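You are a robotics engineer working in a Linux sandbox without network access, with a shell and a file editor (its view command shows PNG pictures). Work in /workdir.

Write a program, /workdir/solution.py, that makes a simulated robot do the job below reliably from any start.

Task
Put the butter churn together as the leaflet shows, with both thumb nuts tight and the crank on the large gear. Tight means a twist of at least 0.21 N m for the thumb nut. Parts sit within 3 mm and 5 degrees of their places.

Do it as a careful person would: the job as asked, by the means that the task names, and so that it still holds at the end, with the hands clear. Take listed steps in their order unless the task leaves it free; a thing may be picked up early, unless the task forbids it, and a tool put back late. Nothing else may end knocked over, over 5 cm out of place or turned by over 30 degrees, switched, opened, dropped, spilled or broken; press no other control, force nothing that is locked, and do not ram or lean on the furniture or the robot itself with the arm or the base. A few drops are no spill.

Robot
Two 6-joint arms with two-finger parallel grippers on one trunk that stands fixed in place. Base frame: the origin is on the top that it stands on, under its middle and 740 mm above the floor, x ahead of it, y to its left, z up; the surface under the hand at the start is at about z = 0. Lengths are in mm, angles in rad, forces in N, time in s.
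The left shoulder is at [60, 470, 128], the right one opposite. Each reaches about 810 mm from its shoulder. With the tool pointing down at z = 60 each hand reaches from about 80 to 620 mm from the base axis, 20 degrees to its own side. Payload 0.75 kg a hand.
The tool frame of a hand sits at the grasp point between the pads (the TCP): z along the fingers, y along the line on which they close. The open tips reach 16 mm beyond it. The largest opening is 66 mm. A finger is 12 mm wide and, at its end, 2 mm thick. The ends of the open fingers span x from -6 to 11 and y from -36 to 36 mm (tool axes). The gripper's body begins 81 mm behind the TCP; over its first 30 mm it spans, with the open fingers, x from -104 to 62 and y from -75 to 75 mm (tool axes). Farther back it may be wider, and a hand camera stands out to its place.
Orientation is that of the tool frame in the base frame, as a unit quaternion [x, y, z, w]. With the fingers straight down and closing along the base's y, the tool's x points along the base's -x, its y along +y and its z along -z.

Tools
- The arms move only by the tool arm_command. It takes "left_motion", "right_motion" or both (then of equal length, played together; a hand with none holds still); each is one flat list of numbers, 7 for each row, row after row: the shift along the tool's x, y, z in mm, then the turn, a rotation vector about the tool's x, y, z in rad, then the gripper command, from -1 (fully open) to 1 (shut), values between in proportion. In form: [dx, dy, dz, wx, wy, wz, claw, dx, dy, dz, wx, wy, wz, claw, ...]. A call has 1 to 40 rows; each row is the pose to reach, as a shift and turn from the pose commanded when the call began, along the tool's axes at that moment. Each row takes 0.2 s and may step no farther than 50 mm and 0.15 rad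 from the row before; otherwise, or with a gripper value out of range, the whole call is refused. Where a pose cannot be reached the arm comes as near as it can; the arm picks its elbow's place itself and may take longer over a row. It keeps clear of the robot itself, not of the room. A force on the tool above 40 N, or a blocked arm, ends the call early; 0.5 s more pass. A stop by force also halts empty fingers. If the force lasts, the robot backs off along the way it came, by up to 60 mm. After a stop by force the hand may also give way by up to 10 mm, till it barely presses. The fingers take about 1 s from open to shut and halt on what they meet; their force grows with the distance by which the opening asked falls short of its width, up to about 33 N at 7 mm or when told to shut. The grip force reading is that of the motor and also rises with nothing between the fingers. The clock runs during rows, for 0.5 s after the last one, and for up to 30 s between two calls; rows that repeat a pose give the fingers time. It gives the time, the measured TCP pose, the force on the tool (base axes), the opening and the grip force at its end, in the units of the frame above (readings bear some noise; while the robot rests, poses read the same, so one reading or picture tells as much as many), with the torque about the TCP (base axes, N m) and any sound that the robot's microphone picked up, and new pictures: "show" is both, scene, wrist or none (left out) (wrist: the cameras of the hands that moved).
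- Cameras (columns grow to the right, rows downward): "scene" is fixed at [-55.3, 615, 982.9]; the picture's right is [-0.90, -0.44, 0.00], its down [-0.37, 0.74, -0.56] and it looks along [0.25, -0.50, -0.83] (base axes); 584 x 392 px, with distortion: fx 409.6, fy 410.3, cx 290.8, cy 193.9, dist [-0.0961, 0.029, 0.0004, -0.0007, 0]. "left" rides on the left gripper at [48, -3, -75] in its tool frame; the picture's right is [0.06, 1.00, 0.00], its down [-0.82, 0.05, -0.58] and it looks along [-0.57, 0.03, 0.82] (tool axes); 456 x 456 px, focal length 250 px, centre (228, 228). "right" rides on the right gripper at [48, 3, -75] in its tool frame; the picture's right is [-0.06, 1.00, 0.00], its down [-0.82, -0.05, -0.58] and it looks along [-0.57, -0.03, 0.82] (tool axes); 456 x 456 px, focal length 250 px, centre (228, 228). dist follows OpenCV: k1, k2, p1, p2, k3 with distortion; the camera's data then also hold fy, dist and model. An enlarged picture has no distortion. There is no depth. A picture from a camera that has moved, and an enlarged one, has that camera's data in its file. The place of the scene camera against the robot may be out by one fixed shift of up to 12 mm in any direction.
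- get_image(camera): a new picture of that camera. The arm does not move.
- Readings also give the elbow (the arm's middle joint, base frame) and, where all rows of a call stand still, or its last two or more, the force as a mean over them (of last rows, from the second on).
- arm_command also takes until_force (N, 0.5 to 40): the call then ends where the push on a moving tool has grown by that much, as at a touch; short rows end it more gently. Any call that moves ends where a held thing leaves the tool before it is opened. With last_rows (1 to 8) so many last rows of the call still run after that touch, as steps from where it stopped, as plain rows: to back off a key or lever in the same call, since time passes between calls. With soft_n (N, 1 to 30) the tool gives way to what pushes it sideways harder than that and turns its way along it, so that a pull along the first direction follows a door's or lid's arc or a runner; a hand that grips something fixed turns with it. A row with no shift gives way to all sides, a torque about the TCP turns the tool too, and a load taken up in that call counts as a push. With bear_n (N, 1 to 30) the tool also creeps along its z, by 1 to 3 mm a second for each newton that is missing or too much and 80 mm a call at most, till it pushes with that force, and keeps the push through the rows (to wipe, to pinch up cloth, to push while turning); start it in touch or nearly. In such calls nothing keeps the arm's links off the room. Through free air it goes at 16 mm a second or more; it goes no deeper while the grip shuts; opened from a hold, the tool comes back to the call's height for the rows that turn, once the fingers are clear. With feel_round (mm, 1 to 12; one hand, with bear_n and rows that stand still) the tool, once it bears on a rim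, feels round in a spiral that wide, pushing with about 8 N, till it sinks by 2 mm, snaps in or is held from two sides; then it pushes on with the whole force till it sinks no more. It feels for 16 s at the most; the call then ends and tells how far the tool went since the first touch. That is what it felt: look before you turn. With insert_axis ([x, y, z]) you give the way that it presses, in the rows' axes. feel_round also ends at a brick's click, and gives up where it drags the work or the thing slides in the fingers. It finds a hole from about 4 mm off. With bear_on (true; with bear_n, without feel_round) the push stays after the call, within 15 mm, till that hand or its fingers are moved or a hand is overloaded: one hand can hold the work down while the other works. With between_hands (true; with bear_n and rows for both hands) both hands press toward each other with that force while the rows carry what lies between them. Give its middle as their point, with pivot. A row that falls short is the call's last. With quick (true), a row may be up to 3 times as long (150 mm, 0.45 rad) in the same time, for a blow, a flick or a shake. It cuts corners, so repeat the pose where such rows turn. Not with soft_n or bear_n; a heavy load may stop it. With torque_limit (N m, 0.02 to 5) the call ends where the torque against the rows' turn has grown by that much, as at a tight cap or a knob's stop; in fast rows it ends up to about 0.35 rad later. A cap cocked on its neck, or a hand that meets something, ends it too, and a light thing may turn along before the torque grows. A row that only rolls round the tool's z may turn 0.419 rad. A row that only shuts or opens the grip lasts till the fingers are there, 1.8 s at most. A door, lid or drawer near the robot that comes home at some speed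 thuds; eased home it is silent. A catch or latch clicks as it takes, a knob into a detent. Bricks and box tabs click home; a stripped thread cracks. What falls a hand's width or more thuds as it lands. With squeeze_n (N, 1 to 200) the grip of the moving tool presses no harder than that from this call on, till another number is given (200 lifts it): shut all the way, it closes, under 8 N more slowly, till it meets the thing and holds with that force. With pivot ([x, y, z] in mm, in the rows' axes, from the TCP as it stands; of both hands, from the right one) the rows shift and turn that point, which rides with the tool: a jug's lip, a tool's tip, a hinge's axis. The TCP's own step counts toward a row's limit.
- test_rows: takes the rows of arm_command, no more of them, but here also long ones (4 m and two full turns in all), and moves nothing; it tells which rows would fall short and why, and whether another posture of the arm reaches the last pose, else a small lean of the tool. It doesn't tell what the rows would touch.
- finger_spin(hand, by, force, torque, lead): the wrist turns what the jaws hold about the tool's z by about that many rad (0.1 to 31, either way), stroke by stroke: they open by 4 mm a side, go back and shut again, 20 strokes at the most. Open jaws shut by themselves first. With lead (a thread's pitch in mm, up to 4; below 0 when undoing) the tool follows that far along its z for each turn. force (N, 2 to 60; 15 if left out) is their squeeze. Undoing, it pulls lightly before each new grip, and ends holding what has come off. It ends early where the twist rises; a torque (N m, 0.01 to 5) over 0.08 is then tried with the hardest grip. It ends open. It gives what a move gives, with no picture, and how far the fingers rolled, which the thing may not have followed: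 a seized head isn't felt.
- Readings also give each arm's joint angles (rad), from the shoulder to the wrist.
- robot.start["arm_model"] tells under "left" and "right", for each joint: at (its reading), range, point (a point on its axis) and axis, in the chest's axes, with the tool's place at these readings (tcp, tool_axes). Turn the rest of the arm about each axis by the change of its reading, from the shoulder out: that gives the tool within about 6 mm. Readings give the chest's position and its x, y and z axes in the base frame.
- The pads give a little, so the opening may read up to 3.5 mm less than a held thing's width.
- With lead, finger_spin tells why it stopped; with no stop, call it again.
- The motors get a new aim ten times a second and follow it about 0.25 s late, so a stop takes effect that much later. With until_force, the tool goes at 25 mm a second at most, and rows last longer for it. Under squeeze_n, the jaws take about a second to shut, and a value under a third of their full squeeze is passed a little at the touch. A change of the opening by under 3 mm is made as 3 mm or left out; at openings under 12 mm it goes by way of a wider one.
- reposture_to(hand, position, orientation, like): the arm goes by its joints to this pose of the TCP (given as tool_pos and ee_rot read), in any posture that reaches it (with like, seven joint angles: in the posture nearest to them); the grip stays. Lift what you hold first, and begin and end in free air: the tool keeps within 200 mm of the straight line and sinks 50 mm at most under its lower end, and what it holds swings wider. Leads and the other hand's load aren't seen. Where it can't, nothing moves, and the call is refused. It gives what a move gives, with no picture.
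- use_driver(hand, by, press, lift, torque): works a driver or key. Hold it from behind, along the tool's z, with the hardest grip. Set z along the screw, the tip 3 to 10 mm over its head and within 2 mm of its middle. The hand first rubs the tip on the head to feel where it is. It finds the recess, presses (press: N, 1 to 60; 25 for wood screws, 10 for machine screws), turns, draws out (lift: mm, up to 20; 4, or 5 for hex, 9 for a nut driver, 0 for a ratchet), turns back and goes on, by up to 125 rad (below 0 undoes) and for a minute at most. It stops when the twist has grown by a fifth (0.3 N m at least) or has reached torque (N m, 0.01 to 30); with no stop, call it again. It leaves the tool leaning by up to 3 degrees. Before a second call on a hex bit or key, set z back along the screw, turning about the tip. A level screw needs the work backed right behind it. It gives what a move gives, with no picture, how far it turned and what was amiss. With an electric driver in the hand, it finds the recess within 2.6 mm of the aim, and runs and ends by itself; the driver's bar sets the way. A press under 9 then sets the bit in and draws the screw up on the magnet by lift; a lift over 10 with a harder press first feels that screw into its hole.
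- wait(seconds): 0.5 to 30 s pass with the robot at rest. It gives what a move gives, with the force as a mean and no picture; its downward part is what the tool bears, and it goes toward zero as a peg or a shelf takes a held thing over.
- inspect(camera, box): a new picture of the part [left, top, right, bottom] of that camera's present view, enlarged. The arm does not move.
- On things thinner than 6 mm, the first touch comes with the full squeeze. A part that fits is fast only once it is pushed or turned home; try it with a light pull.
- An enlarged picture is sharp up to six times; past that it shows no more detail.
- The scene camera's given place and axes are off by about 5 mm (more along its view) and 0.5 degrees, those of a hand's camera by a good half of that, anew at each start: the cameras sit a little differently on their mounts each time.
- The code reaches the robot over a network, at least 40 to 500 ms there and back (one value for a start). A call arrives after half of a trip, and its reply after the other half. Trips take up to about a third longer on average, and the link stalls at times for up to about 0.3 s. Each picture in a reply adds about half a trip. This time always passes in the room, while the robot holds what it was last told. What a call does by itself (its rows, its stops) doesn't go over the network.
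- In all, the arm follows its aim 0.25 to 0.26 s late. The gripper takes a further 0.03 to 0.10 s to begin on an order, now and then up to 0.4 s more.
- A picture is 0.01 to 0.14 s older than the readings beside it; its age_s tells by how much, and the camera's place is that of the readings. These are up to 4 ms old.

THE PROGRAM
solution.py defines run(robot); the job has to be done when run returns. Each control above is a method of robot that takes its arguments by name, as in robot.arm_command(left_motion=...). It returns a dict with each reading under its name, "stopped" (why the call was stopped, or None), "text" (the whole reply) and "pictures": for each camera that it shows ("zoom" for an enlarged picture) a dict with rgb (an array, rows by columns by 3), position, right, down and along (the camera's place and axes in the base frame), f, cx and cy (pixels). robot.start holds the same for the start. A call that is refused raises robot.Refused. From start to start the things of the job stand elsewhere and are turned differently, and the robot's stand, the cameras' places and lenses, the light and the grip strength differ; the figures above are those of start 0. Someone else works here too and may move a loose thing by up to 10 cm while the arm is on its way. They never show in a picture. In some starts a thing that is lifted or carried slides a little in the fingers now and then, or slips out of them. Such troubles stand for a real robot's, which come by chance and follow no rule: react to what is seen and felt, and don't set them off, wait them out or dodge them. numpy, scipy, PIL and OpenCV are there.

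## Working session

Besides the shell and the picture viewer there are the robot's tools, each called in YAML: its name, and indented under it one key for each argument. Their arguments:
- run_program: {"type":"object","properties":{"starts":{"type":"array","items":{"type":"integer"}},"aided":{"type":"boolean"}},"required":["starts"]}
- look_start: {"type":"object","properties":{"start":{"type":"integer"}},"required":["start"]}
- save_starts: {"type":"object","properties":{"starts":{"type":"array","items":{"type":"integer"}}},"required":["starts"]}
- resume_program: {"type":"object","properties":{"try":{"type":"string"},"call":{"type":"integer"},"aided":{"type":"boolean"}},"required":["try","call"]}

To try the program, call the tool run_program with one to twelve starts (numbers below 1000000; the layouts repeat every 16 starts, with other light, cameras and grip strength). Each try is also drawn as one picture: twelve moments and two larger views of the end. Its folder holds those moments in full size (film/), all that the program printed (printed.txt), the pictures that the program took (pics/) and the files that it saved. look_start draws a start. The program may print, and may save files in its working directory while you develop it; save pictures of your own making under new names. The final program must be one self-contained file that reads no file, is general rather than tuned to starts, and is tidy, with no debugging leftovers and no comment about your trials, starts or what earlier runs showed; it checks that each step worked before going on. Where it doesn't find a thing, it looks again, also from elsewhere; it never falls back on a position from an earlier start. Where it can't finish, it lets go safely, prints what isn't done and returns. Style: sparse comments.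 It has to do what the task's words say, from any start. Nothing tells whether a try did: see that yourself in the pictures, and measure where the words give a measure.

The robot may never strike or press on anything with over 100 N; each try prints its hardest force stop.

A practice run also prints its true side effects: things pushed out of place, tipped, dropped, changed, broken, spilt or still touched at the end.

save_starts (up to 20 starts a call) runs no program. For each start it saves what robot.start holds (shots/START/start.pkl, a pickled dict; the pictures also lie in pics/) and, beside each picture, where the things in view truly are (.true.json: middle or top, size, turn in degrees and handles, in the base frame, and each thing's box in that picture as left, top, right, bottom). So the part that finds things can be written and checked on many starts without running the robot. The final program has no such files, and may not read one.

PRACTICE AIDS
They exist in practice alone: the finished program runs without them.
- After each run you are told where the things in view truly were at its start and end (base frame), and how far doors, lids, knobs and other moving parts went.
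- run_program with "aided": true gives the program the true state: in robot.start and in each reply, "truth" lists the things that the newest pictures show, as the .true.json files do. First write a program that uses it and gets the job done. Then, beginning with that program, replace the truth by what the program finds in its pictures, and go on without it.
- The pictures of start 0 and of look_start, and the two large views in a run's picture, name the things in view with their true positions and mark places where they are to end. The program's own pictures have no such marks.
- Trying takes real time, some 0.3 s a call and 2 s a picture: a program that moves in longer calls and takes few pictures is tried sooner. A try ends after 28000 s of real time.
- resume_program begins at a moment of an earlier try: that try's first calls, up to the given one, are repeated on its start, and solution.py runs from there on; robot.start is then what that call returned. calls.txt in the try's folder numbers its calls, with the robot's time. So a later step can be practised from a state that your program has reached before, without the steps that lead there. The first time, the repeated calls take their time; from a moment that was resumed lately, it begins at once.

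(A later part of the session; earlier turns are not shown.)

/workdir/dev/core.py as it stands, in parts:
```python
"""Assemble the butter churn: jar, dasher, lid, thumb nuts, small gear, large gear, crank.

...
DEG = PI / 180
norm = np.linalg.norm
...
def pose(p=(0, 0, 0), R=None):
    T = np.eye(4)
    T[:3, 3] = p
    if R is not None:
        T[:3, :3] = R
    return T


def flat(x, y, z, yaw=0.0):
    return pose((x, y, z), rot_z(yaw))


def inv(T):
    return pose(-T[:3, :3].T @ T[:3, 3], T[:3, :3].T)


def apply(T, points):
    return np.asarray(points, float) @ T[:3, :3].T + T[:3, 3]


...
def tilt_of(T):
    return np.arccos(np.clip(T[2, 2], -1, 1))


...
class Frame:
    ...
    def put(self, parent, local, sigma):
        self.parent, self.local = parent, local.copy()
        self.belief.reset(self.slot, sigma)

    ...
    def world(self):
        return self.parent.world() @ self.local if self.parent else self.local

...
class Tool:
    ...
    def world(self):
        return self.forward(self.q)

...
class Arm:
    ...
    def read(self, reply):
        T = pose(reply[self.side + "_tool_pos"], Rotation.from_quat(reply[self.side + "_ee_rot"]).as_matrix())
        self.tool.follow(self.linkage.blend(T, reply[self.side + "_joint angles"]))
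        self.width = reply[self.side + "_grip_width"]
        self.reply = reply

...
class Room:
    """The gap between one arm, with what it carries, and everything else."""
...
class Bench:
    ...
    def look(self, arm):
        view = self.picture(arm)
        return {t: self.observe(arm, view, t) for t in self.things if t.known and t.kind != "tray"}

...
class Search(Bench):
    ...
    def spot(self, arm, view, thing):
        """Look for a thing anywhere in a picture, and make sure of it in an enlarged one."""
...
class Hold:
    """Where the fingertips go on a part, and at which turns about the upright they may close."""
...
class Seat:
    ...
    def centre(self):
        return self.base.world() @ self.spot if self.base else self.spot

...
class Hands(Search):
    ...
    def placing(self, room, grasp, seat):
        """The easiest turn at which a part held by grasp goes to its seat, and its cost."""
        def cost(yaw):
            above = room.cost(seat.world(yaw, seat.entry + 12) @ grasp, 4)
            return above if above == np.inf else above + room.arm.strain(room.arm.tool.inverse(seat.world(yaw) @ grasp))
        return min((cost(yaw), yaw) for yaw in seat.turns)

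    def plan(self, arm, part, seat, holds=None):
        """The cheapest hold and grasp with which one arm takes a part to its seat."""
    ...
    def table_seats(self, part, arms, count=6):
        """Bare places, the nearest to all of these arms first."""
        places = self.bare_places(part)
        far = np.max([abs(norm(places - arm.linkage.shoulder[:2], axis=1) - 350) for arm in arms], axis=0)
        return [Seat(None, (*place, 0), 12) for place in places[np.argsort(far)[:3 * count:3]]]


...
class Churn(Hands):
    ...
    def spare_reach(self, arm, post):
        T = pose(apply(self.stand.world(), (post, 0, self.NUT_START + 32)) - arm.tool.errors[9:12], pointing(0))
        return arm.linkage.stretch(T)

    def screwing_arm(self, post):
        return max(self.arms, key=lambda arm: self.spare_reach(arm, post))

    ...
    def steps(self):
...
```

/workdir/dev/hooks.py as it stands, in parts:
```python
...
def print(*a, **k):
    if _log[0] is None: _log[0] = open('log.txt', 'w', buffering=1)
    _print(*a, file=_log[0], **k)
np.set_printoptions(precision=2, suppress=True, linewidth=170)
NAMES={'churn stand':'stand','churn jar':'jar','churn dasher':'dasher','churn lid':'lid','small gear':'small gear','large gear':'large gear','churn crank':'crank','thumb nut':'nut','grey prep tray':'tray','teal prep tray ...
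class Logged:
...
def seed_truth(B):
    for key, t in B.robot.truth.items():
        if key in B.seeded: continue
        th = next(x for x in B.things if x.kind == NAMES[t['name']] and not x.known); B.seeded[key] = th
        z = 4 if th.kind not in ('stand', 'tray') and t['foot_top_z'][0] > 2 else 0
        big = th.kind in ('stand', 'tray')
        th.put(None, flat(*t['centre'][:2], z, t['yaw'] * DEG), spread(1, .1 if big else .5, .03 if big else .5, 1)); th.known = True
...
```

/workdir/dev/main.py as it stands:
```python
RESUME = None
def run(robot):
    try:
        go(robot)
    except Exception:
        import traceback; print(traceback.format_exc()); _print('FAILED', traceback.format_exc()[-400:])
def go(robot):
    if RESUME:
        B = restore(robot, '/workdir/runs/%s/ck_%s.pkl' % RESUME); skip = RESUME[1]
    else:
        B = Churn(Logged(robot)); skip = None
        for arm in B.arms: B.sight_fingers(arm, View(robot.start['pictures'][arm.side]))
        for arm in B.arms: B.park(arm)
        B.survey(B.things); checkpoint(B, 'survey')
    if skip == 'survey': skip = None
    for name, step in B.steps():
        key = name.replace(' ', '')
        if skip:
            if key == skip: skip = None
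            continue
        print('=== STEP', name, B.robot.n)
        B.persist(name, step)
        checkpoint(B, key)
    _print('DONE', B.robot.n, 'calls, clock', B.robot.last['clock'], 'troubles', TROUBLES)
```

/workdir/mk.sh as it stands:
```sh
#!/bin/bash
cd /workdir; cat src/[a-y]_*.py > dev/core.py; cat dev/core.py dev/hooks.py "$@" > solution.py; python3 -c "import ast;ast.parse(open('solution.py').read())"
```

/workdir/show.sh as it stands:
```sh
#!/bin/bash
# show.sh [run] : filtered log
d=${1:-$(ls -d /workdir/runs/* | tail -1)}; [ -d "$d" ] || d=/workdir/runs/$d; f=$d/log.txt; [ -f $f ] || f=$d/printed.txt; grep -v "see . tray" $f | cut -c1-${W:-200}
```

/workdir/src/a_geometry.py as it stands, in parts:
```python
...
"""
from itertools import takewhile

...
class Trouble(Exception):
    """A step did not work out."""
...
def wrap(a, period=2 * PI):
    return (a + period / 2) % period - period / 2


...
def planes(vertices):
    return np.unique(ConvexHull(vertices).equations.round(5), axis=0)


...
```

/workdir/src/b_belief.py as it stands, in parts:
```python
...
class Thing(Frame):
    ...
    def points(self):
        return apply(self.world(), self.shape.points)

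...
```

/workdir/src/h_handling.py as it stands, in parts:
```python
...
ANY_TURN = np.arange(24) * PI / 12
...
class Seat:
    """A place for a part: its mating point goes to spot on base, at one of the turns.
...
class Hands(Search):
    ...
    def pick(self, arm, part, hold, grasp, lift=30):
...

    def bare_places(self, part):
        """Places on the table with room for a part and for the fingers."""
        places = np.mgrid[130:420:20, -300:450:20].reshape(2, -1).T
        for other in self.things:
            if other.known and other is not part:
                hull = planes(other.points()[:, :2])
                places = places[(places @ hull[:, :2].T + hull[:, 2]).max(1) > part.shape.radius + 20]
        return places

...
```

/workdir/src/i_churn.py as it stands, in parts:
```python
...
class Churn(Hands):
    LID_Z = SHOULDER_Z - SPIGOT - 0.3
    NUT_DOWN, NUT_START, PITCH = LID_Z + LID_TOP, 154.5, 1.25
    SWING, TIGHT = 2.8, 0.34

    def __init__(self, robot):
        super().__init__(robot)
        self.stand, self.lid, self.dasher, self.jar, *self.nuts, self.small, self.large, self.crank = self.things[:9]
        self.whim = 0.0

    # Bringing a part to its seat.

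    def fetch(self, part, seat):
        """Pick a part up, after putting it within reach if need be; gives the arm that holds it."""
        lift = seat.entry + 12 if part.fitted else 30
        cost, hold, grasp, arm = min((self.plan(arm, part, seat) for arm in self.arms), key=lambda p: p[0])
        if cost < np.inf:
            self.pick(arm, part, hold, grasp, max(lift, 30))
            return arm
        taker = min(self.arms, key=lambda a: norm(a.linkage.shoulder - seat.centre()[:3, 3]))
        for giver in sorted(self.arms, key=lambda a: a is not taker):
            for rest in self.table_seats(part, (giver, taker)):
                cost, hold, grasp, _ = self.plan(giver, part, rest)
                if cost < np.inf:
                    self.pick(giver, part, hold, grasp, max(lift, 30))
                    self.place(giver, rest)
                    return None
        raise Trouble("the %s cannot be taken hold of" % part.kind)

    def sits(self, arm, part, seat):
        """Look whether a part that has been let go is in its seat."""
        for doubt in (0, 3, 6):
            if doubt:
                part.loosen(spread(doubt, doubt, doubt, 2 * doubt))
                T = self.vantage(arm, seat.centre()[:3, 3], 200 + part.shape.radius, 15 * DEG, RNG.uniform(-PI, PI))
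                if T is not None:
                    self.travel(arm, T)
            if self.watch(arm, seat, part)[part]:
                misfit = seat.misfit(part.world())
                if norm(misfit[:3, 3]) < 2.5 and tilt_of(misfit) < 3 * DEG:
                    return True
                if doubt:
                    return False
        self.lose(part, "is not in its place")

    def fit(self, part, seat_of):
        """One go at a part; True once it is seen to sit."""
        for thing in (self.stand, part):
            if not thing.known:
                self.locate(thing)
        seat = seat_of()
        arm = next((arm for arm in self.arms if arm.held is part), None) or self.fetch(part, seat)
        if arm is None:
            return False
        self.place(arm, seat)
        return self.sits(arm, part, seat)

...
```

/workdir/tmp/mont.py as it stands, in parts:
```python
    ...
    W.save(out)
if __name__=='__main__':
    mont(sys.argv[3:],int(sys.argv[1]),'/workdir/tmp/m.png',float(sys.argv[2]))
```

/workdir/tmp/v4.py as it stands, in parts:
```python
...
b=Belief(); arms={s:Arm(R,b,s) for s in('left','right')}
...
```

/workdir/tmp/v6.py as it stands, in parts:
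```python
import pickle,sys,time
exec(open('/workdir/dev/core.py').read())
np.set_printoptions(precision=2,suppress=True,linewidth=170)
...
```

```bash
cd /workdir && cat > dev/plans.py <<'EOF'
import sys, json, pickle, time, types
exec(open('/workdir/dev/core.py').read())
NAMES={'churn stand':'stand','churn jar':'jar','churn dasher':'dasher','churn lid':'lid','small gear':'small gear','large gear':'large gear','churn crank':'crank','thumb nut':'nut','grey prep tray':'tray','teal prep tray':'tray'}
def load(n):
    start = pickle.load(open('/workdir/shots/%d/start.pkl' % n, 'rb'))
    B = Churn(types.SimpleNamespace(start=start))
    truth = {}
    for cam in ('scene', 'left', 'right'):
        for m in (n % 16, n % 16 + 16):
            for t in json.load(open('/workdir/shots/%d/pics/000_%s.true.json' % (m, cam)))['things']:
                if t['name'] in NAMES: truth.setdefault((t['name'], round(t['centre'][1] / 40) if t['name'] == 'thumb nut' else 0), t)
    for t in truth.values():
        th = next((x for x in B.things if x.kind == NAMES[t['name']] and not x.known), None)
        if th is None: continue
        z = 4 if th.kind not in ('stand', 'tray') and t['foot_top_z'][0] > 2 else 0
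        c = np.array(t['centre'][:2])
        th.put(None, flat(*c, z, t['yaw'] * DEG), np.zeros(6)); th.known = True
    return B
if __name__ == '__main__':
  for n in map(int, sys.argv[1:]):
    B = load(n); out = []
    miss = [t.kind for t in B.things if not t.known]
    for t in B.things:
        if not t.known: t.put(None, flat(100, 900, 0), np.zeros(6)); t.known = True
    t0 = time.process_time()
    def fit(part, seat_of):
        seat = seat_of()
        cost, hold, grasp, arm = min((B.plan(a, part, seat) for a in B.arms), key=lambda p: p[0]); tag = ''
        if cost == np.inf:
            taker = min(B.arms, key=lambda a: norm(a.linkage.shoulder - seat.centre()[:3, 3]))
            for giver in sorted(B.arms, key=lambda a: a is not taker):
                for rest in B.table_seats(part, (giver, taker)):
                    c, h, g, _ = B.plan(giver, part, rest)
                    if c < np.inf: break
                else: continue
                yaw = B.placing(Room(giver, B.things, h.opening, part, inv(g)), g, rest)[1]
                part.put(None, rest.world(yaw), np.zeros(6)); tag = 'RELAY(%s %d,%d)' % (giver.side[0], *rest.spot[:2, 3]); break
            cost, hold, grasp, arm = min((B.plan(a, part, seat) for a in B.arms), key=lambda p: p[0])
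        if cost == np.inf: out.append('%s %s FAIL' % (part.kind, tag)); yaw = seat.turns[0]
        else:
            yaw = B.placing(Room(arm, B.things, hold.opening, part, inv(grasp)), grasp, seat)[1]
            lean = 180 - tilt_of(grasp) / DEG
            out.append('%s%s %s %.0f%s' % (part.kind[:3], tag, arm.side[0], cost, ' L%.0f' % lean if lean > 1 else ''))
        part.put(B.stand, inv(B.stand.world()) @ seat.world(yaw), np.zeros(6)); part.fitted = True
        return True
    def draw_near(post):
        arm = B.screwing_arm(post); spare = B.spare_reach(arm, post); out.append('[%s %.0f]' % (arm.side[0], spare))
        if spare <= 7:
            way = (arm.linkage.shoulder - apply(B.stand.world(), (post, 0, 0))) * (1, 1, 0)
            out.append('drag %.0f' % B.plan(arm, B.stand, None, [Hold((post, 0, B.NUT_DOWN + 4), 8, spare=18)])[0])
            B.stand.local = pose(way / norm(way) * min(1.1 * (14 - spare), 30)) @ B.stand.local
        return True
    B.fit = fit; B.draw_near = draw_near; B.screw = lambda nut, post: nut.put(B.stand, flat(post, 0, B.NUT_DOWN), np.zeros(6))
    for name, step_ in B.steps():
        if name != 'park': step_()
    print(n, 'stand %d,%d' % tuple(B.stand.world()[:2, 3]), miss, '| '.join(out), 't%.0f' % (time.process_time() - t0), flush=True)
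EOF
(python3 dev/plans.py 0 1 2 3 4 5 6 7 > tmp/p1.txt 2>&1 &  python3 dev/plans.py 8 9 10 11 12 13 14 15 > tmp/p2.txt 2>&1; wait); cat tmp/p1.txt tmp/p2.txt
```

```text
0 stand 296,36 [] jar l 2| das l 3 L12| lid r 4| [l 62]| nut r 3| [l 3]| drag 2| nut l 3 L12| sma r 5 L12| lar r 6 L24| cra r 7 L24 t3
1 stand 262,250 [] jar l 2| das l 2| lid l 6 L24| [l 150]| nut l 10 L36| [l 262]| nut l 2| sma l 6 L12| lar l 3| craRELAY(r 130,0) l 5 L12 t4
2 stand 313,7 [] jar l 2| das l 4 L12| lid r 3| [r 73]| nut r 3| [l 6]| drag 2| nut l 7 L24| sma r 5 L12| lar r 3| cra r 5 L12 t3
3 stand 299,58 [] jar l 2| das l 3| lid r 3| [r 37]| nut r 3| [l 129]| nut l 2| sma r 7 L24| lar r 6 L24| cra r 8 L24 t3
4 stand 335,-64 [] jar l 3| das l 9 L36| lid r 3| [r -3]| drag 2| nut r 3 L12| [r 80]| nut l 4 L12| sma r 4| lar r 2| cra r 5 L12 t4
5 stand 311,-128 [] jar l 6 L24| dasRELAY(l 130,0) r 4 L12| lid r 3| [r 88]| nut r 2| [r 116]| nut l 6 L24| sma r 4| lar r 2| cra r 5 L12 t6
6 stand 283,36 [] jar l 2| das l 3 L12| lid r 4 L12| [r 17]| nut r 3| [l 123]| nut l 3| sma r 5 L12| lar r 6 L24| cra r 6 L24 t3
7 stand 293,128 ['nut'] jar l 2| das l 2| lid  FAIL| [l 69]| nut r 10 L36| [l 156]| nut l 3| sma r 10 L36| lar r 6 L24| crank  FAIL t4
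8 stand 393,-43 [] jar l 6 L24| das l 10 L36| lid r 3| [r 51]| nut r 3| [l -8]| drag 3| nut l 3 L12| sma r 5 L12| lar r 5 L12| cra r 5 L12 t4
9 stand 358,29 [] jar l 2| das l 3 L12| lid r 3| [r 42]| nut r 3| [l 16]| nut l 3| sma r 7 L24| lar r 4 L12| cra r 5 L12 t3
10 stand 416,-23 [] jar l 3 L12| das l 9 L36| lid r 4 L12| [r 29]| nut r 3| [l 12]| nut l 6 L24| sma r 5 L12| lar r 6 L24| cra r 8 L24 t4
11 stand 415,-13 [] jar l 3 L12| das l 9 L36| lid r 4 L12| [r 33]| nut r 3| [l 11]| nut l 3 L12| sma r 7 L24| lar r 6 L24| cra r 8 L24 t4
12 stand 330,22 ['nut'] jar l 2| das l 3 L12| lid r 8 L24| [r -7]| drag 3| nut r 3 L12| [l 98]| nut l 3| sma r 5 L12| lar r 6 L24| cra r 8 L24 t3
13 stand 296,-18 [] jar l 2| das l 5 L24| lid r 3| [r 98]| nut r 2| [l 10]| nut l 3 L12| sma r 4| lar r 3| cra r 3 t3
14 stand 340,73 [] jar l 2| das l 3 L12| lid r 4 L12| [l 49]| nut r 3 L12| [l 49]| nut l 3| sma r 7 L24| lar r 6 L24| cra r 7 L24 t3
15 stand 318,-58 [] jar l 3| das l 5 L24| lid r 3| [r -6]| drag 2| nut r 3 L12| [r 86]| nut l 4 L12| sma r 4| lar r 2| cra r 4 t3
```

```bash
cd /workdir && cat > dev/top.py <<'EOF'
import sys
sys.argv = sys.argv[:1]
exec(open('/workdir/dev/plans.py').read().split("if __name__")[0])
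ims = []
for n in range(16):
    B = load(n); im = np.full((210, 400, 3), 255, np.uint8)
    P = lambda p: (int((700 - p[1]) * .3), int((650 - p[0]) * .3))
    for t in B.things[::-1]:
        if t.known:
            pts = t.points()[:, :2]; h = pts[ConvexHull(pts).vertices]
            cv2.polylines(im, [np.int32([P(p) for p in h])], True, {'tray': (160, 160, 160), 'stand': (0, 60, 120), 'lid': (0, 160, 220), 'crank': (0, 0, 0), 'large gear': (0, 0, 255)}.get(t.kind, (0, 150, 0)), 1)
    for a in B.arms:
        s = a.linkage.shoulder; cv2.circle(im, P(s), 31, (255, 0, 0), 1); cv2.circle(im, P(s), int(.3 * 560), (255, 200, 200), 1); cv2.circle(im, P(s), int(.3 * 630), (255, 200, 255), 1)
    cv2.circle(im, P((0, 0)), 18, (255, 0, 0), 1)
    cv2.putText(im, str(n), (3, 15), 0, .5, (0, 0, 0)); cv2.rectangle(im, (0, 0), (399, 209), (0, 0, 0)); ims.append(im)
cv2.imwrite('/workdir/tmp/m.png', np.vstack([np.hstack(ims[i:i + 4]) for i in range(0, 16, 4)]))
EOF
python3 dev/top.py
```

```text
(no output)
```

View /workdir/tmp/m.png

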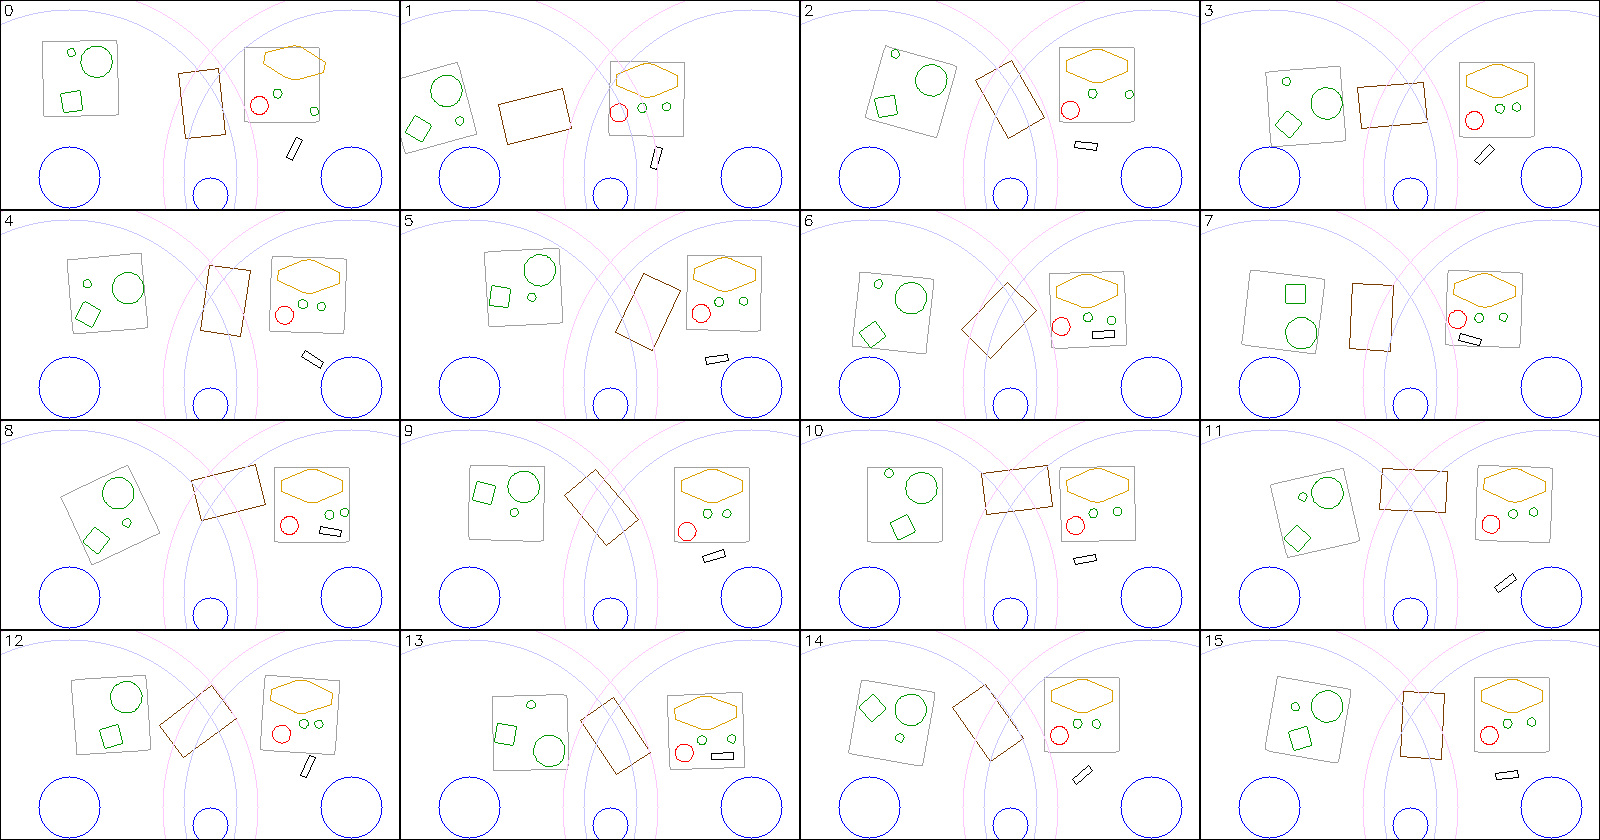

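```bash
cd /workdir && python3 - <<'EOF'
s = open('src/h_handling.py').read()
i = s.index('    def bare_places(self, part):')
s = s[:i] + '''    def table_seats(self, part, arms):
        """Bare places on the table with the turns at which a part has room there, the handiest first."""
        places = np.mgrid[140:440:30, -330:460:30].reshape(2, -1).T
        far = np.max([abs(norm(places - arm.linkage.shoulder[:2], axis=1) - 350) for arm in arms], axis=0)
        hulls = [planes(other.points()[:, :2]) for other in self.things if other.known and other is not part]
        for place in places[np.argsort(far + 0.5 * abs(places[:, 0] - 240))]:
            outlines = (apply(flat(*place, 0, yaw), part.shape.points)[:, :2] for yaw in ANY_TURN)
            roomy = [all((points @ hull[:, :2].T + hull[:, 2]).min(0).max() > 18 for hull in hulls) for points in outlines]
            if any(roomy):
                yield Seat(None, (*place, 0), 12, turns=ANY_TURN[roomy])

    def relay(self, part, seat):
        """The cheapest plan that puts a part down where the arm nearest to its seat can take it, and that place."""
        taker = min(self.arms, key=lambda arm: norm(arm.linkage.shoulder - seat.centre()[:3, 3]))
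        giver = min(self.arms, key=lambda arm: self.plan(arm, part, None)[0])
        best, lying = (np.inf, None, None), (part.parent, part.local)
        for k, rest in enumerate(islice(self.table_seats(part, (giver, taker)), 30)):
            if k > 3 and best[0] < np.inf:
                break
            cost, hold, grasp, _ = plan = self.plan(giver, part, rest)
            if cost < best[0]:
                yaw = self.placing(Room(giver, self.things, hold.opening, part, inv(grasp)), grasp, rest)[1]
                part.parent, part.local = None, rest.world(yaw)
                cost += self.plan(taker, part, seat)[0]
                part.parent, part.local = lying
                rest.turns = [turn for turn in rest.turns if abs(wrap(turn - yaw)) < 0.3]
                best = min(best, (cost, plan, rest), key=lambda b: b[0])
        return best
'''
open('src/h_handling.py', 'w').write(s)
s = open('src/a_geometry.py').read().replace('import takewhile', 'import islice, takewhile'); open('src/a_geometry.py', 'w').write(s)
s = open('src/i_churn.py').read()
i, j = s.index('    def fetch('), s.index('    def sits(')
s = s[:i] + '''    def route_of(self, part, seat):
        """A plan, and the place on the table where it is to end if it does not lead to the seat."""
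        plan = min((self.plan(arm, part, seat) for arm in self.arms), key=lambda p: p[0])
        if plan[0] > self.AWKWARD:
            cost, first, rest = self.relay(part, seat)
            if cost < plan[0]:
                return first, rest
        if plan[0] == np.inf:
            raise Trouble("the %s cannot be taken hold of" % part.kind)
        return plan, None

    def fetch(self, part, seat):
        """Pick a part up, after putting it within reach if need be; gives the arm that holds it."""
        for _ in range(3):
            (_, hold, grasp, arm), rest = self.route_of(part, seat)
            self.pick(arm, part, hold, grasp, max(seat.entry + 12 if part.fitted else 0, 30))
            if rest is None:
                return arm
            self.place(arm, rest)
            self.look(arm)
        raise Trouble("the %s cannot be brought within reach" % part.kind)

''' + s[j:]
s = s.replace('''        if arm is None:
            return False
''', '').replace('SWING, TIGHT = 2.8, 0.34', 'SWING, TIGHT, AWKWARD = 2.8, 0.34, 8.5')
open('src/i_churn.py', 'w').write(s)
s = open('dev/plans.py').read()
i, j = s.index("        cost, hold, grasp, arm = min("), s.index("        if cost == np.inf: out.append")
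s = s[:i] + '''        tag = ''
        try:
            (cost, hold, grasp, arm), rest = B.route_of(part, seat)
            if rest:
                yaw = B.placing(Room(arm, B.things, hold.opening, part, inv(grasp)), grasp, rest)[1]
                part.put(None, rest.world(yaw), np.zeros(6)); tag = 'RELAY(%s %d,%d c%.0f)' % (arm.side[0], *rest.spot[:2, 3], cost)
                (cost, hold, grasp, arm), rest = B.route_of(part, seat)
                if rest: tag += 'AGAIN'
        except Trouble: cost = np.inf
''' + s[j:]
open('dev/plans.py', 'w').write(s)
EOF
./mk.sh dev/main.py; (python3 dev/plans.py 1 4 5 7 > tmp/p1.txt 2>&1 &  python3 dev/plans.py 8 10 11 > tmp/p2.txt 2>&1; wait); cat tmp/p1.txt tmp/p2.txt
```

```text
1 stand 262,250 [] jar l 2| das l 2| lid l 6 L24| [l 150]| nutRELAY(r 170,30 c2) l 3| [l 262]| nut l 2| sma l 6 L12| lar l 3| craRELAY(r 170,30 c4) l 4 L12 t7
4 stand 335,-64 [] jar l 3| dasRELAY(l 170,30 c2) r 3 L12| lid r 3| [r -3]| drag 2| nut r 3 L12| [r 80]| nut l 4 L12| sma r 4| lar r 2| cra r 5 L12 t8
5 stand 311,-128 [] jar l 6 L24| dasRELAY(l 200,30 c2) r 2| lid r 3| [r 88]| nut r 2| [r 116]| nut l 6 L24| sma r 4| lar r 2| cra r 5 L12 t8
7 stand 293,128 ['nut'] jar l 2| das l 2| lidRELAY(r 260,-30 c3) l 4| [l 69]| nutRELAY(r 170,0 c3) l 3| [l 156]| nut l 3| smaRELAY(r 170,0 c4) l 4| lar r 6 L24| crank  FAIL t15
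8 stand 393,-43 [] jar l 6 L24| dasRELAY(l 230,0 c2) r 4 L12| lid r 3| [r 51]| nut r 3| [l -8]| drag 3| nut l 3 L12| sma r 5 L12| lar r 5 L12| cra r 5 L12 t9
10 stand 416,-23 [] jar l 3 L12| dasRELAY(l 230,0 c2) r 5 L24| lid r 4 L12| [r 29]| nut r 3| [l 12]| nut l 6 L24| sma r 6 L12| lar r 6 L24| cra r 8 L24 t9
11 stand 415,-13 [] jar l 3 L12| dasRELAY(l 230,0 c2) r 5 L24| lid r 4 L12| [r 33]| nut r 3| [l 11]| nut l 3 L12| sma r 7 L24| lar r 6 L24| cra r 8 L24 t10
```

run_program:
  starts: [0]

```text
start 0: the program ran to its end; ended at 983 s after 669 calls; force stops 0; side effects: none; picture: runs/023_start0/film.png
truly, at the start (base frame, mm): churn stand middle [304.0, 27.0, 82.0], turned 6.0 degrees; churn jar middle [444.0, 378.0, 64.0], turned -89.0 degrees; churn dasher middle [311.0, 461.0, 77.0], turned 52.0 degrees; churn lid middle [441.0, -282.0, 22.0], turned 81.0 degrees; small gear middle [338.0, -225.0, 14.0], turned -90.0 degrees; large gear middle [298.0, -165.0, 22.0], turned -90.0 degrees; churn crank middle [153.0, -281.0, 22.0], turned -26.0 degrees; thumb nut middle [475.0, 462.0, 12.0], turned -84.0 degrees; thumb nut middle [279.0, -348.0, 12.0], turned -24.0 degrees; churn leaflet middle [613.0, 80.0, 133.0], turned -90.0 degrees; grey prep tray middle [368.0, -240.0, 6.0], turned -90.0 degrees; teal prep tray middle [389.0, 432.0, 6.0], turned -89.0 degrees
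truly, at the end (base frame, mm): churn stand middle [305.0, 42.0, 82.0], turned 12.0 degrees; churn jar middle [306.0, 42.0, 76.0], turned -124.0 degrees; churn dasher middle [306.0, 42.0, 95.0], turned -1.0 degrees; churn lid middle [306.0, 42.0, 148.0], turned 12.0 degrees; small gear middle [306.0, 42.0, 158.0], turned -90.0 degrees; large gear middle [297.0, 82.0, 166.0], turned -146.0 degrees; churn crank middle [275.0, 67.0, 191.0], turned -146.0 degrees; thumb nut middle [388.0, 60.0, 155.0], turned -143.0 degrees; thumb nut middle [222.0, 25.0, 155.0], turned 71.0 degrees; napkin middle [326.0, -534.0, 18.0], its own corners [[304.0, -535.0, 1.0], [259.0, -607.0, 1.0], [353.0, -536.0, 1.0], [361.0, -410.0, 3.0]], 23% lying open; teal prep tray middle [389.0, 432.0, 6.0], turned -89.0 degrees; grey prep tray middle [368.0, -240.0, 6.0], turned -90.0 degrees
DONE 669 calls, clock 983.3 troubles []
```

View /workdir/runs/023_start0/film.png

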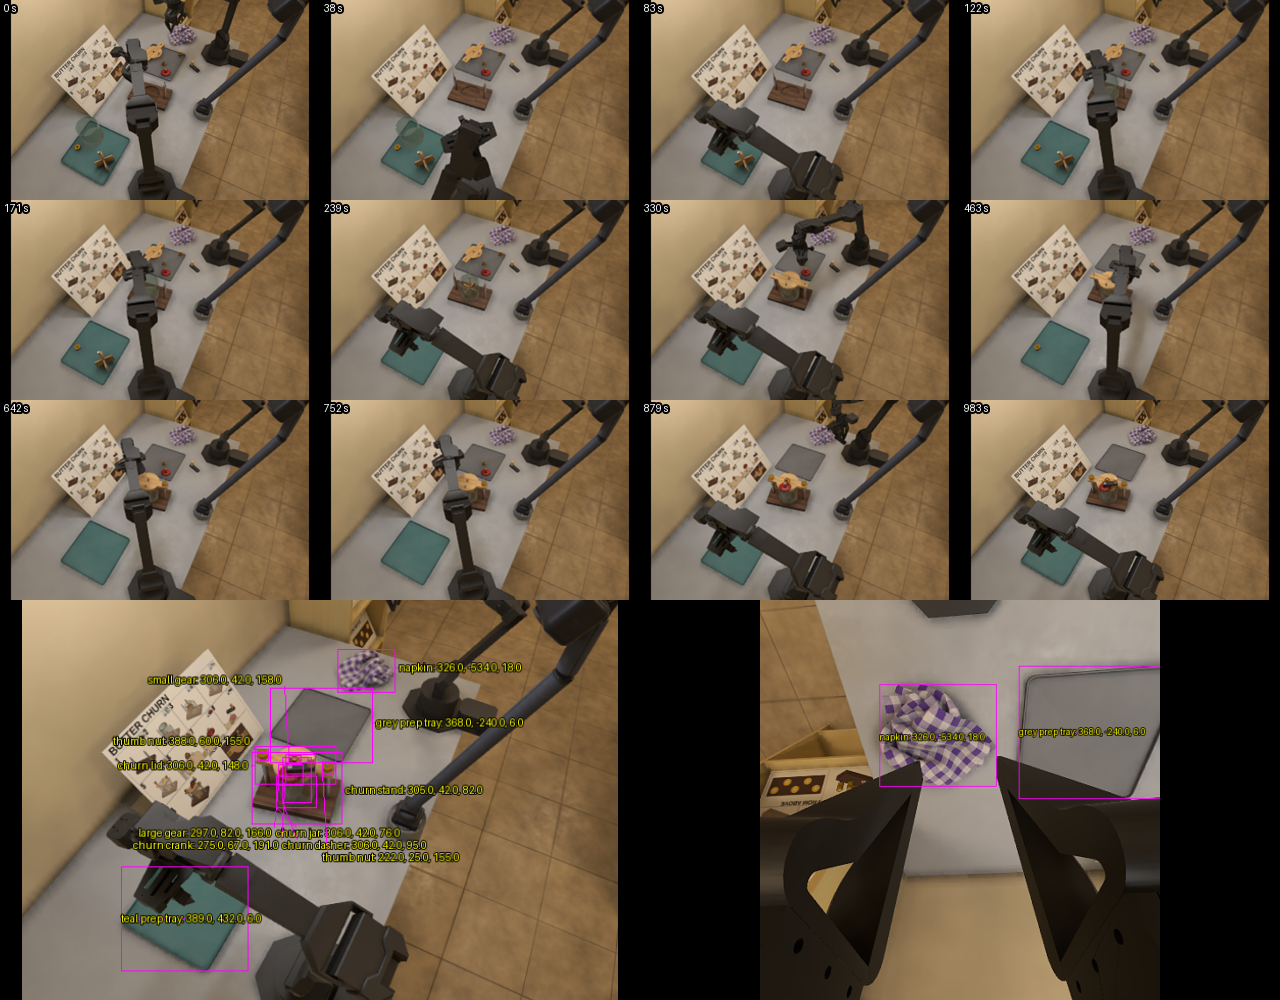

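```bash
cd /workdir && W=175 ./show.sh 023_start0 | grep -v " see \| try \| twin \|FOUND\|CHECKP\|>> " | sed 's/ F \[.*//' | cut -c1-150
```

```text
=== STEP jar 46
  [plan] 46 left jar cost 2.1 lean 0 yaw 1
  [plan] 46 right jar cost inf
  [seize] 59 w 4.5 gf 33.6 off [-0.33  0.02  0.27  0.02 -0.1  -0.28]
  [gauge] 61 w 4.5 in hand (3.1 49.8 111.7 | 0.1 0.7 yaw 0.5)
  [gauge] 66 w 4.5 in hand (3.0 49.8 111.8 | 0.1 0.9 yaw 0.6)
  [approach] 70 (0.3 0.0 9.9 | -0.1 -0.1 yaw -44.8) want yaw 315
    74 dip to 3.0 from [ 0.72 -1.19 10.34  0.26] got [-0.07  0.49  6.99  0.25]
    75 dip to 10.0 from [-0.07  0.49  6.99  0.25] got [ 0.1  -0.13  9.44  0.21]
    82 dip to 3.0 from [ 0.48 -0.49 10.94  0.07] got [ 0.95 -1.8   6.85 -0.01]
    83 dip to 10.0 from [ 0.95 -1.8   6.85 -0.01] got [ 1.85 -3.42 10.38  0.01]
    87 dip to 3.0 from [ 1.61 -0.54 10.04  1.96] got [ 0.98 -0.41  5.89  2.  ]
    88 dip to 10.0 from [ 0.98 -0.41  5.89  2.  ] got [ 1.62 -2.08 10.06  1.95]
    92 dip to 3.0 from [-0.18  0.07  9.54 -2.07] got [-0.76  1.01  6.01 -2.09]
    93 dip to 10.0 from [-0.76  1.01  6.01 -2.09] got [-0.77  1.39  8.56 -2.07]
    96 dip to 3.0 from [-1.1  -0.16  9.21 -0.19] got [-1.44  0.37  6.07 -0.15]
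    97 dip to 10.0 from [-1.44  0.37  6.07 -0.15] got [-1.55  0.    9.11 -0.2 ]
    107 dip to 3.0 from [-0.22 -1.41  9.35 -0.05] got [-0.38 -0.82  7.58 -0.04]
    108 dip to 10.0 from [-0.38 -0.82  7.58 -0.04] got [-0.62 -1.03 10.72 -0.03]
    117 dip to 3.0 from [ 2.31 -0.74 12.35  1.8 ] got [ 2.97 -2.16  7.09  1.83]
    118 dip to 10.0 from [ 2.97 -2.16  7.09  1.83] got [ 2.82 -2.12  7.2   1.77]
    122 dip to 3.0 from [ 1.15  0.81  7.6  -2.18] got [ 1.17  1.99  3.77 -2.28]
  [lower] 124 (0.5 -1.3 1.2 | -0.3 0.4 yaw -45.4)
  [sits] 128 jar True (0.6 -1.2 -0.5 | -0.0 0.3 yaw -45.4)
=== STEP dasher 128
  [plan] 128 left dasher cost 2.8 lean 12 yaw 7
  [plan] 128 right dasher cost inf
  [seize] 144 w 10.8 gf 33.3 off [-0.61 -0.15 -0.63 -0.14  0.46  0.02]
  [gauge] 146 w 10.8 in hand (-0.6 -0.5 121.0 | -8.3 -8.3 yaw 45.0)
  [gauge] 150 w 10.8 in hand (-0.8 -0.7 121.2 | -8.5 -8.4 yaw 44.9)
  [approach] 153 (0.9 -0.1 118.3 | -0.1 0.2 yaw -105.0) want yaw 255
  [lower] 163 (-0.2 -0.4 -0.8 | 0.3 -0.5 yaw -105.0)
  [sits] 167 dasher True (0.3 -1.1 -0.9 | -0.1 0.1 yaw -105.0)
=== STEP lid 167
  [plan] 167 left lid cost inf
  [plan] 167 right lid cost 3.6 lean 0 yaw 81
  [seize] 181 w 35.3 gf 32.5 off [-0.1   0.49 -0.96  0.2  -0.   -0.24]
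  [gauge] 183 w 35.3 in hand (-63.6 0.1 24.1 | 0.1 0.1 yaw 0.5)
  [gauge] 187 w 35.3 in hand (-61.5 0.8 20.2 | -1.2 -0.7 yaw 0.2)
  [approach] 194 (1.0 -0.5 41.1 | -0.3 -0.1 yaw -0.1) want yaw 0
    197 dip to 31.3 from [-0.55 -1.22 39.4  -0.07] got [ 0.14 -0.76 34.31 -0.09]
    198 dip to 38.3 from [ 0.14 -0.76 34.31 -0.09] got [-0.2  -1.19 36.03 -0.09]
    204 dip to 31.3 from [ 0.31 -0.37 30.99 -0.09] got [-0.29 -0.65 32.34 -0.09]
    205 dip to 23.3 from [-0.29 -0.65 32.34 -0.09] got [-0.29 -0.75 24.16 -0.13]
  [lower] 211 (0.7 -0.3 0.3 | -0.1 -0.1 yaw -0.2)
  [sits] 215 lid True (0.4 -0.1 -0.4 | -0.1 0.1 yaw -0.1)
=== STEP prepare 215
=== STEP reach 0 215
=== STEP nut 0 215
  [plan] 215 left nut cost inf
  [plan] 215 right nut cost 3.9 lean 0 yaw -99
  [seize] 227 w 25.2 gf 32.4 off [ 0.4   0.84 -0.54  0.    0.1  -0.1 ]
  [gauge] 229 w 25.2 in hand (0.1 0.9 21.2 | -0.1 -0.3 yaw -102.7)
  [gauge] 234 w 25.2 in hand (0.1 1.0 21.3 | -0.1 -0.2 yaw -102.1)
  [approach] 239 (-0.8 0.4 12.4 | 0.4 0.3 yaw 164.9) want yaw 165
    247 dip to 4.5 from [-0.05 -0.25 13.64 -0.12] got [-0.04 -0.25  4.96 -0.11]
  [lower] 249 (-0.3 0.2 -0.2 | -0.0 -0.3 yaw 165.0)
  [sits] 253 nut True (-0.5 -0.2 -0.1 | -0.0 -0.3 yaw 164.4)
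=== STEP screw 0 253
   nut (-85.2 -0.1 153.9 | -0.0 -0.2 yaw 164.2) stand (313.0 28.1 -0.0 | -0.0 0.0 yaw 6.5) tool [ 0.   -0.36  0.11] bias [0. 0. 0.]
   nut (-85.1 -0.0 153.2 | 0.1 -0.1 yaw -155.3) stand (312.9 28.1 -0.0 | -0.0 0.0 yaw 6.5) tool [-0.4   0.19 -0.59] bias [0. 0. 0.]
   nut (-85.1 -0.0 152.0 | 0.1 -0.1 yaw -115.0) stand (312.8 28.1 -0.0 | -0.0 0.0 yaw 6.4) tool [-0.1   0.5  -0.11] bias [0. 0. 0.]
   nut (-85.1 -0.0 150.9 | 0.2 -0.1 yaw -75.3) stand (313.0 28.4 -0.0 | -0.0 0.0 yaw 6.4) tool [0.36 0.07 0.38] bias [0. 0. 0.]
   nut (-85.1 0.0 149.7 | 0.2 -0.1 yaw -37.1) stand (312.8 28.2 -0.0 | -0.0 0.0 yaw 6.4) tool [0.58 0.22 0.55] bias [0. 0. 0.]
   nut (-85.1 0.0 148.5 | 0.2 -0.1 yaw 0.7) stand (312.5 28.7 -0.0 | -0.0 0.0 yaw 6.0) tool [ 0.35 -0.02 -0.07] bias [0. 0. 0.]
   nut (-85.1 0.0 147.3 | 0.2 -0.2 yaw 42.1) stand (311.7 29.3 -0.0 | -0.0 0.0 yaw 5.5) tool [ 0.12 -0.15  0.49] bias [0. 0. 0.]
  !! STOP 331 stopped in row 23 (left hand): the torque grew by the amount asked; the commanded pose is now the measured one
   nut (-85.1 0.0 146.2 | 0.1 -0.1 yaw 94.7) stand (311.3 30.2 -0.0 | -0.0 0.0 yaw 5.1) tool [0.02 0.03 0.14] bias [0. 0. 0.]
  [tighten] 347 peak 0.34 w 24.8
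   twist 0.34028691290845847
=== STEP reach 1 350
  [plan] 350 left stand cost 2.1 lean 12 yaw -55
  [seize] 364 w 7.0 gf 32.7 off [-0.1   0.08 -0.06 -0.15  0.23  0.25]
=== STEP nut 1 369
  [plan] 369 left nut cost 3.1 lean 12 yaw -8
  [plan] 369 right nut cost inf
  [seize] 382 w 25.2 gf 32.8 off [ 0.93 -0.72 -0.    0.06 -0.01  0.07]
  [gauge] 384 w 25.2 in hand (-4.1 1.5 20.7 | -11.2 3.3 yaw -15.9)
  [gauge] 388 w 25.2 in hand (-4.1 1.5 20.8 | -11.1 3.3 yaw -16.1)
  [approach] 393 (0.3 0.1 14.9 | -0.3 0.2 yaw -45.2) want yaw 315
    403 dip to 4.5 from [-0.53 -0.04 13.94 -0.18] got [ 0.9  -0.44  7.87 -0.22]
    404 dip to 11.5 from [ 0.9  -0.44  7.87 -0.22] got [ 0.23 -0.05 12.16 -0.23]
    408 dip to 4.5 from [-0.52  0.04 11.8  -0.35] got [-0.17  0.63  4.53 -0.34]
  [lower] 410 (0.3 0.2 -0.2 | -0.4 0.7 yaw -44.9)
  [sits] 414 nut True (0.2 0.2 -0.2 | -0.2 0.7 yaw -44.1)
=== STEP screw 1 414
   nut (85.2 0.0 154.1 | 0.1 0.0 yaw -43.8) stand (312.0 37.9 -0.0 | -0.0 0.0 yaw 9.3) tool [ 0.08  0.41 -0.14] bias [0. 0. 0.]
   nut (85.1 0.0 152.9 | 0.0 -0.0 yaw -4.7) stand (311.9 37.5 -0.0 | -0.0 0.0 yaw 9.3) tool [ 0.39 -0.26 -0.21] bias [0. 0. 0.]
   nut (85.2 0.0 151.8 | 0.1 -0.0 yaw 33.8) stand (312.7 38.6 -0.0 | -0.0 0.0 yaw 9.8) tool [-0.02 -0.6  -0.13] bias [0. 0. 0.]
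   nut (85.2 0.0 150.6 | 0.1 -0.1 yaw 72.8) stand (313.1 39.8 -0.0 | -0.0 0.0 yaw 10.4) tool [-0.11 -0.62 -0.24] bias [0. 0. 0.]
   nut (85.2 0.0 149.4 | 0.1 -0.1 yaw 113.5) stand (313.7 40.9 -0.0 | -0.0 0.0 yaw 11.1) tool [-0.03  0.09 -0.22] bias [0. 0. 0.]
   nut (85.2 0.0 148.3 | 0.1 -0.1 yaw 159.4) stand (314.5 42.3 -0.0 | -0.0 0.0 yaw 11.9) tool [-0.04 -0.15  0.02] bias [0. 0. 0.]
   nut (85.2 0.0 147.2 | 0.1 -0.0 yaw -156.6) stand (314.6 43.4 -0.0 | -0.0 0.0 yaw 12.3) tool [0.13 0.4  0.16] bias [0. 0. 0.]
  !! STOP 478 stopped in row 16 (left hand): the torque grew by the amount asked; the commanded pose is now the measured one
   nut (85.2 0.0 146.7 | 0.1 -0.0 yaw -53.7) stand (314.9 43.5 -0.0 | -0.0 0.0 yaw 12.2) tool [-0.41  0.7  -1.8 ] bias [0. 0. 0.]
  [tighten] 495 peak 0.40 w 24.8
   twist 0.39992021122440546
=== STEP loosen 498
=== STEP small gear 498
  [plan] 498 left small gear cost inf
  [plan] 498 right small gear cost 5.3 lean 12 yaw 60
  [seize] 511 w 18.5 gf 33.0 off [-0.29 -0.76  0.46 -0.02 -0.08  0.14]
  [gauge] 513 w 18.5 in hand (-0.2 0.2 28.3 | -10.4 6.0 yaw -30.8)
  [gauge] 517 w 18.5 in hand (-0.2 0.1 28.3 | -10.2 5.9 yaw -31.0)
  [approach] 520 (-0.9 -0.0 24.7 | 0.2 0.1 yaw 180.0) want yaw 180
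    522 dip to 15.3 from [ 0.31 -0.41 21.58 -0.03] got [ 0.19 -0.04 15.04 -0.15]
  [lower] 526 (-0.9 0.4 0.1 | -1.6 0.7 yaw -178.0)
  [sits] 530 small gear True (-0.5 0.8 -0.1 | -0.8 0.0 yaw -177.7)
=== STEP large gear 530
  [plan] 530 left large gear cost 10.5 lean 36 yaw -30
  [plan] 530 right large gear cost 5.8 lean 24 yaw 120
  [seize] 541 w 18.9 gf 33.3 off [-0.09  0.01  0.41  0.09 -0.01 -0.16]
  [gauge] 543 w 18.9 in hand (-3.5 -1.6 29.0 | -20.6 -11.3 yaw 30.6)
  [gauge] 547 w 18.9 in hand (-3.3 -1.5 29.0 | -20.1 -11.0 yaw 30.1)
  [approach] 550 (0.7 -0.2 20.4 | -0.0 0.5 yaw 22.0) want yaw 22
    556 dip to 13.5 from [ 0.02  0.24 20.43 -0.03] got [ 0.4  -0.01 16.26 -0.05]
    557 dip to 20.5 from [ 0.4  -0.01 16.26 -0.05] got [ 0.   -0.14 19.53 -0.05]
    559 dip to 13.5 from [-0.05 -0.19 19.47 -0.06] got [ 0.21 -0.42 16.28 -0.1 ]
    560 dip to 20.5 from [ 0.21 -0.42 16.28 -0.1 ] got [ 0.   -0.03 19.16 -0.05]
    564 dip to 13.5 from [ 1.06 -0.38 20.77  3.5 ] got [ 0.33  0.15 13.99  3.57]
  [lower] 568 (0.2 0.3 0.8 | -0.2 0.1 yaw 22.0)
  [sits] 572 large gear True (0.1 0.2 0.6 | -0.5 0.3 yaw 21.8)
=== STEP crank 572
  [plan] 572 left crank cost inf
  [plan] 572 right crank cost 8.2 lean 24 yaw 154
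  [seize] 583 w 21.0 gf 32.6 off [-0.84 -0.23 -0.03 -0.11 -0.35 -0.28]
  [gauge] 585 w 21.0 in hand (-10.2 -0.0 20.4 | 23.2 0.0 yaw -179.6)
  [gauge] 590 w 21.0 in hand (-10.3 -0.1 20.3 | 23.7 0.1 yaw -179.7)
  [approach] 598 (-1.0 -0.9 16.0 | 0.3 0.1 yaw 179.7) want yaw 180
    608 dip to 9.0 from [ 0.35 -0.02 16.72 -0.31] got [ 0.87  0.52 12.71 -0.23]
    609 dip to 16.0 from [ 0.87  0.52 12.71 -0.23] got [ 0.33  0.24 14.8  -0.25]
    613 dip to 9.0 from [ 0.09 -0.11 15.39 -0.13] got [ 0.42  0.15 11.61 -0.04]
    614 dip to 16.0 from [ 0.42  0.15 11.61 -0.04] got [ 0.72  0.26 15.99 -0.  ]
    618 dip to 9.0 from [ 0.8  -0.35 17.    4.07] got [ 1.04  0.22 12.64  4.14]
    619 dip to 16.0 from [ 1.04  0.22 12.64  4.14] got [ 0.66  0.31 14.71  4.11]
    624 dip to 9.0 from [-0.09  0.54 12.48 -4.19] got [ 1.06  0.91 13.38 -4.34]
    625 dip to 16.0 from [ 1.06  0.91 13.38 -4.34] got [ 1.14  1.13 17.07 -4.28]
    629 dip to 9.0 from [-0.93 -0.39 16.39  0.11] got [-0.21  0.24 11.06 -0.06]
    630 dip to 16.0 from [-0.21  0.24 11.06 -0.06] got [-0.75 -0.02 16.02 -0.2 ]
    636 dip to 9.0 from [-0.62 -1.47 19.41 -0.14] got [ 0.18 -0.34 12.53 -0.09]
    637 dip to 16.0 from [ 0.18 -0.34 12.53 -0.09] got [ 0.24 -0.52 12.96 -0.1 ]
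    643 dip to 9.0 from [ 1.28 -0.36 16.08  3.95] got [ 0.87  0.05 12.36  3.85]
    644 dip to 16.0 from [ 0.87  0.05 12.36  3.85] got [ 0.96 -0.17 14.06  3.89]
    647 dip to 9.0 from [ 0.67  1.   15.61 -3.7 ] got [ 1.16  0.53 12.73 -4.02]
    648 dip to 16.0 from [ 1.16  0.53 12.73 -4.02] got [ 0.48  0.26 12.91 -4.01]
    659 dip to 9.0 from [ 0.57  1.04 12.21 -0.61] got [ 0.93  0.77  7.16 -0.5 ]
  [lower] 663 (0.0 0.5 0.1 | 0.1 -0.4 yaw 180.0)
  [sits] 667 crank True (0.2 0.0 0.7 | -2.3 -0.4 yaw -179.9)
=== STEP park 667
```

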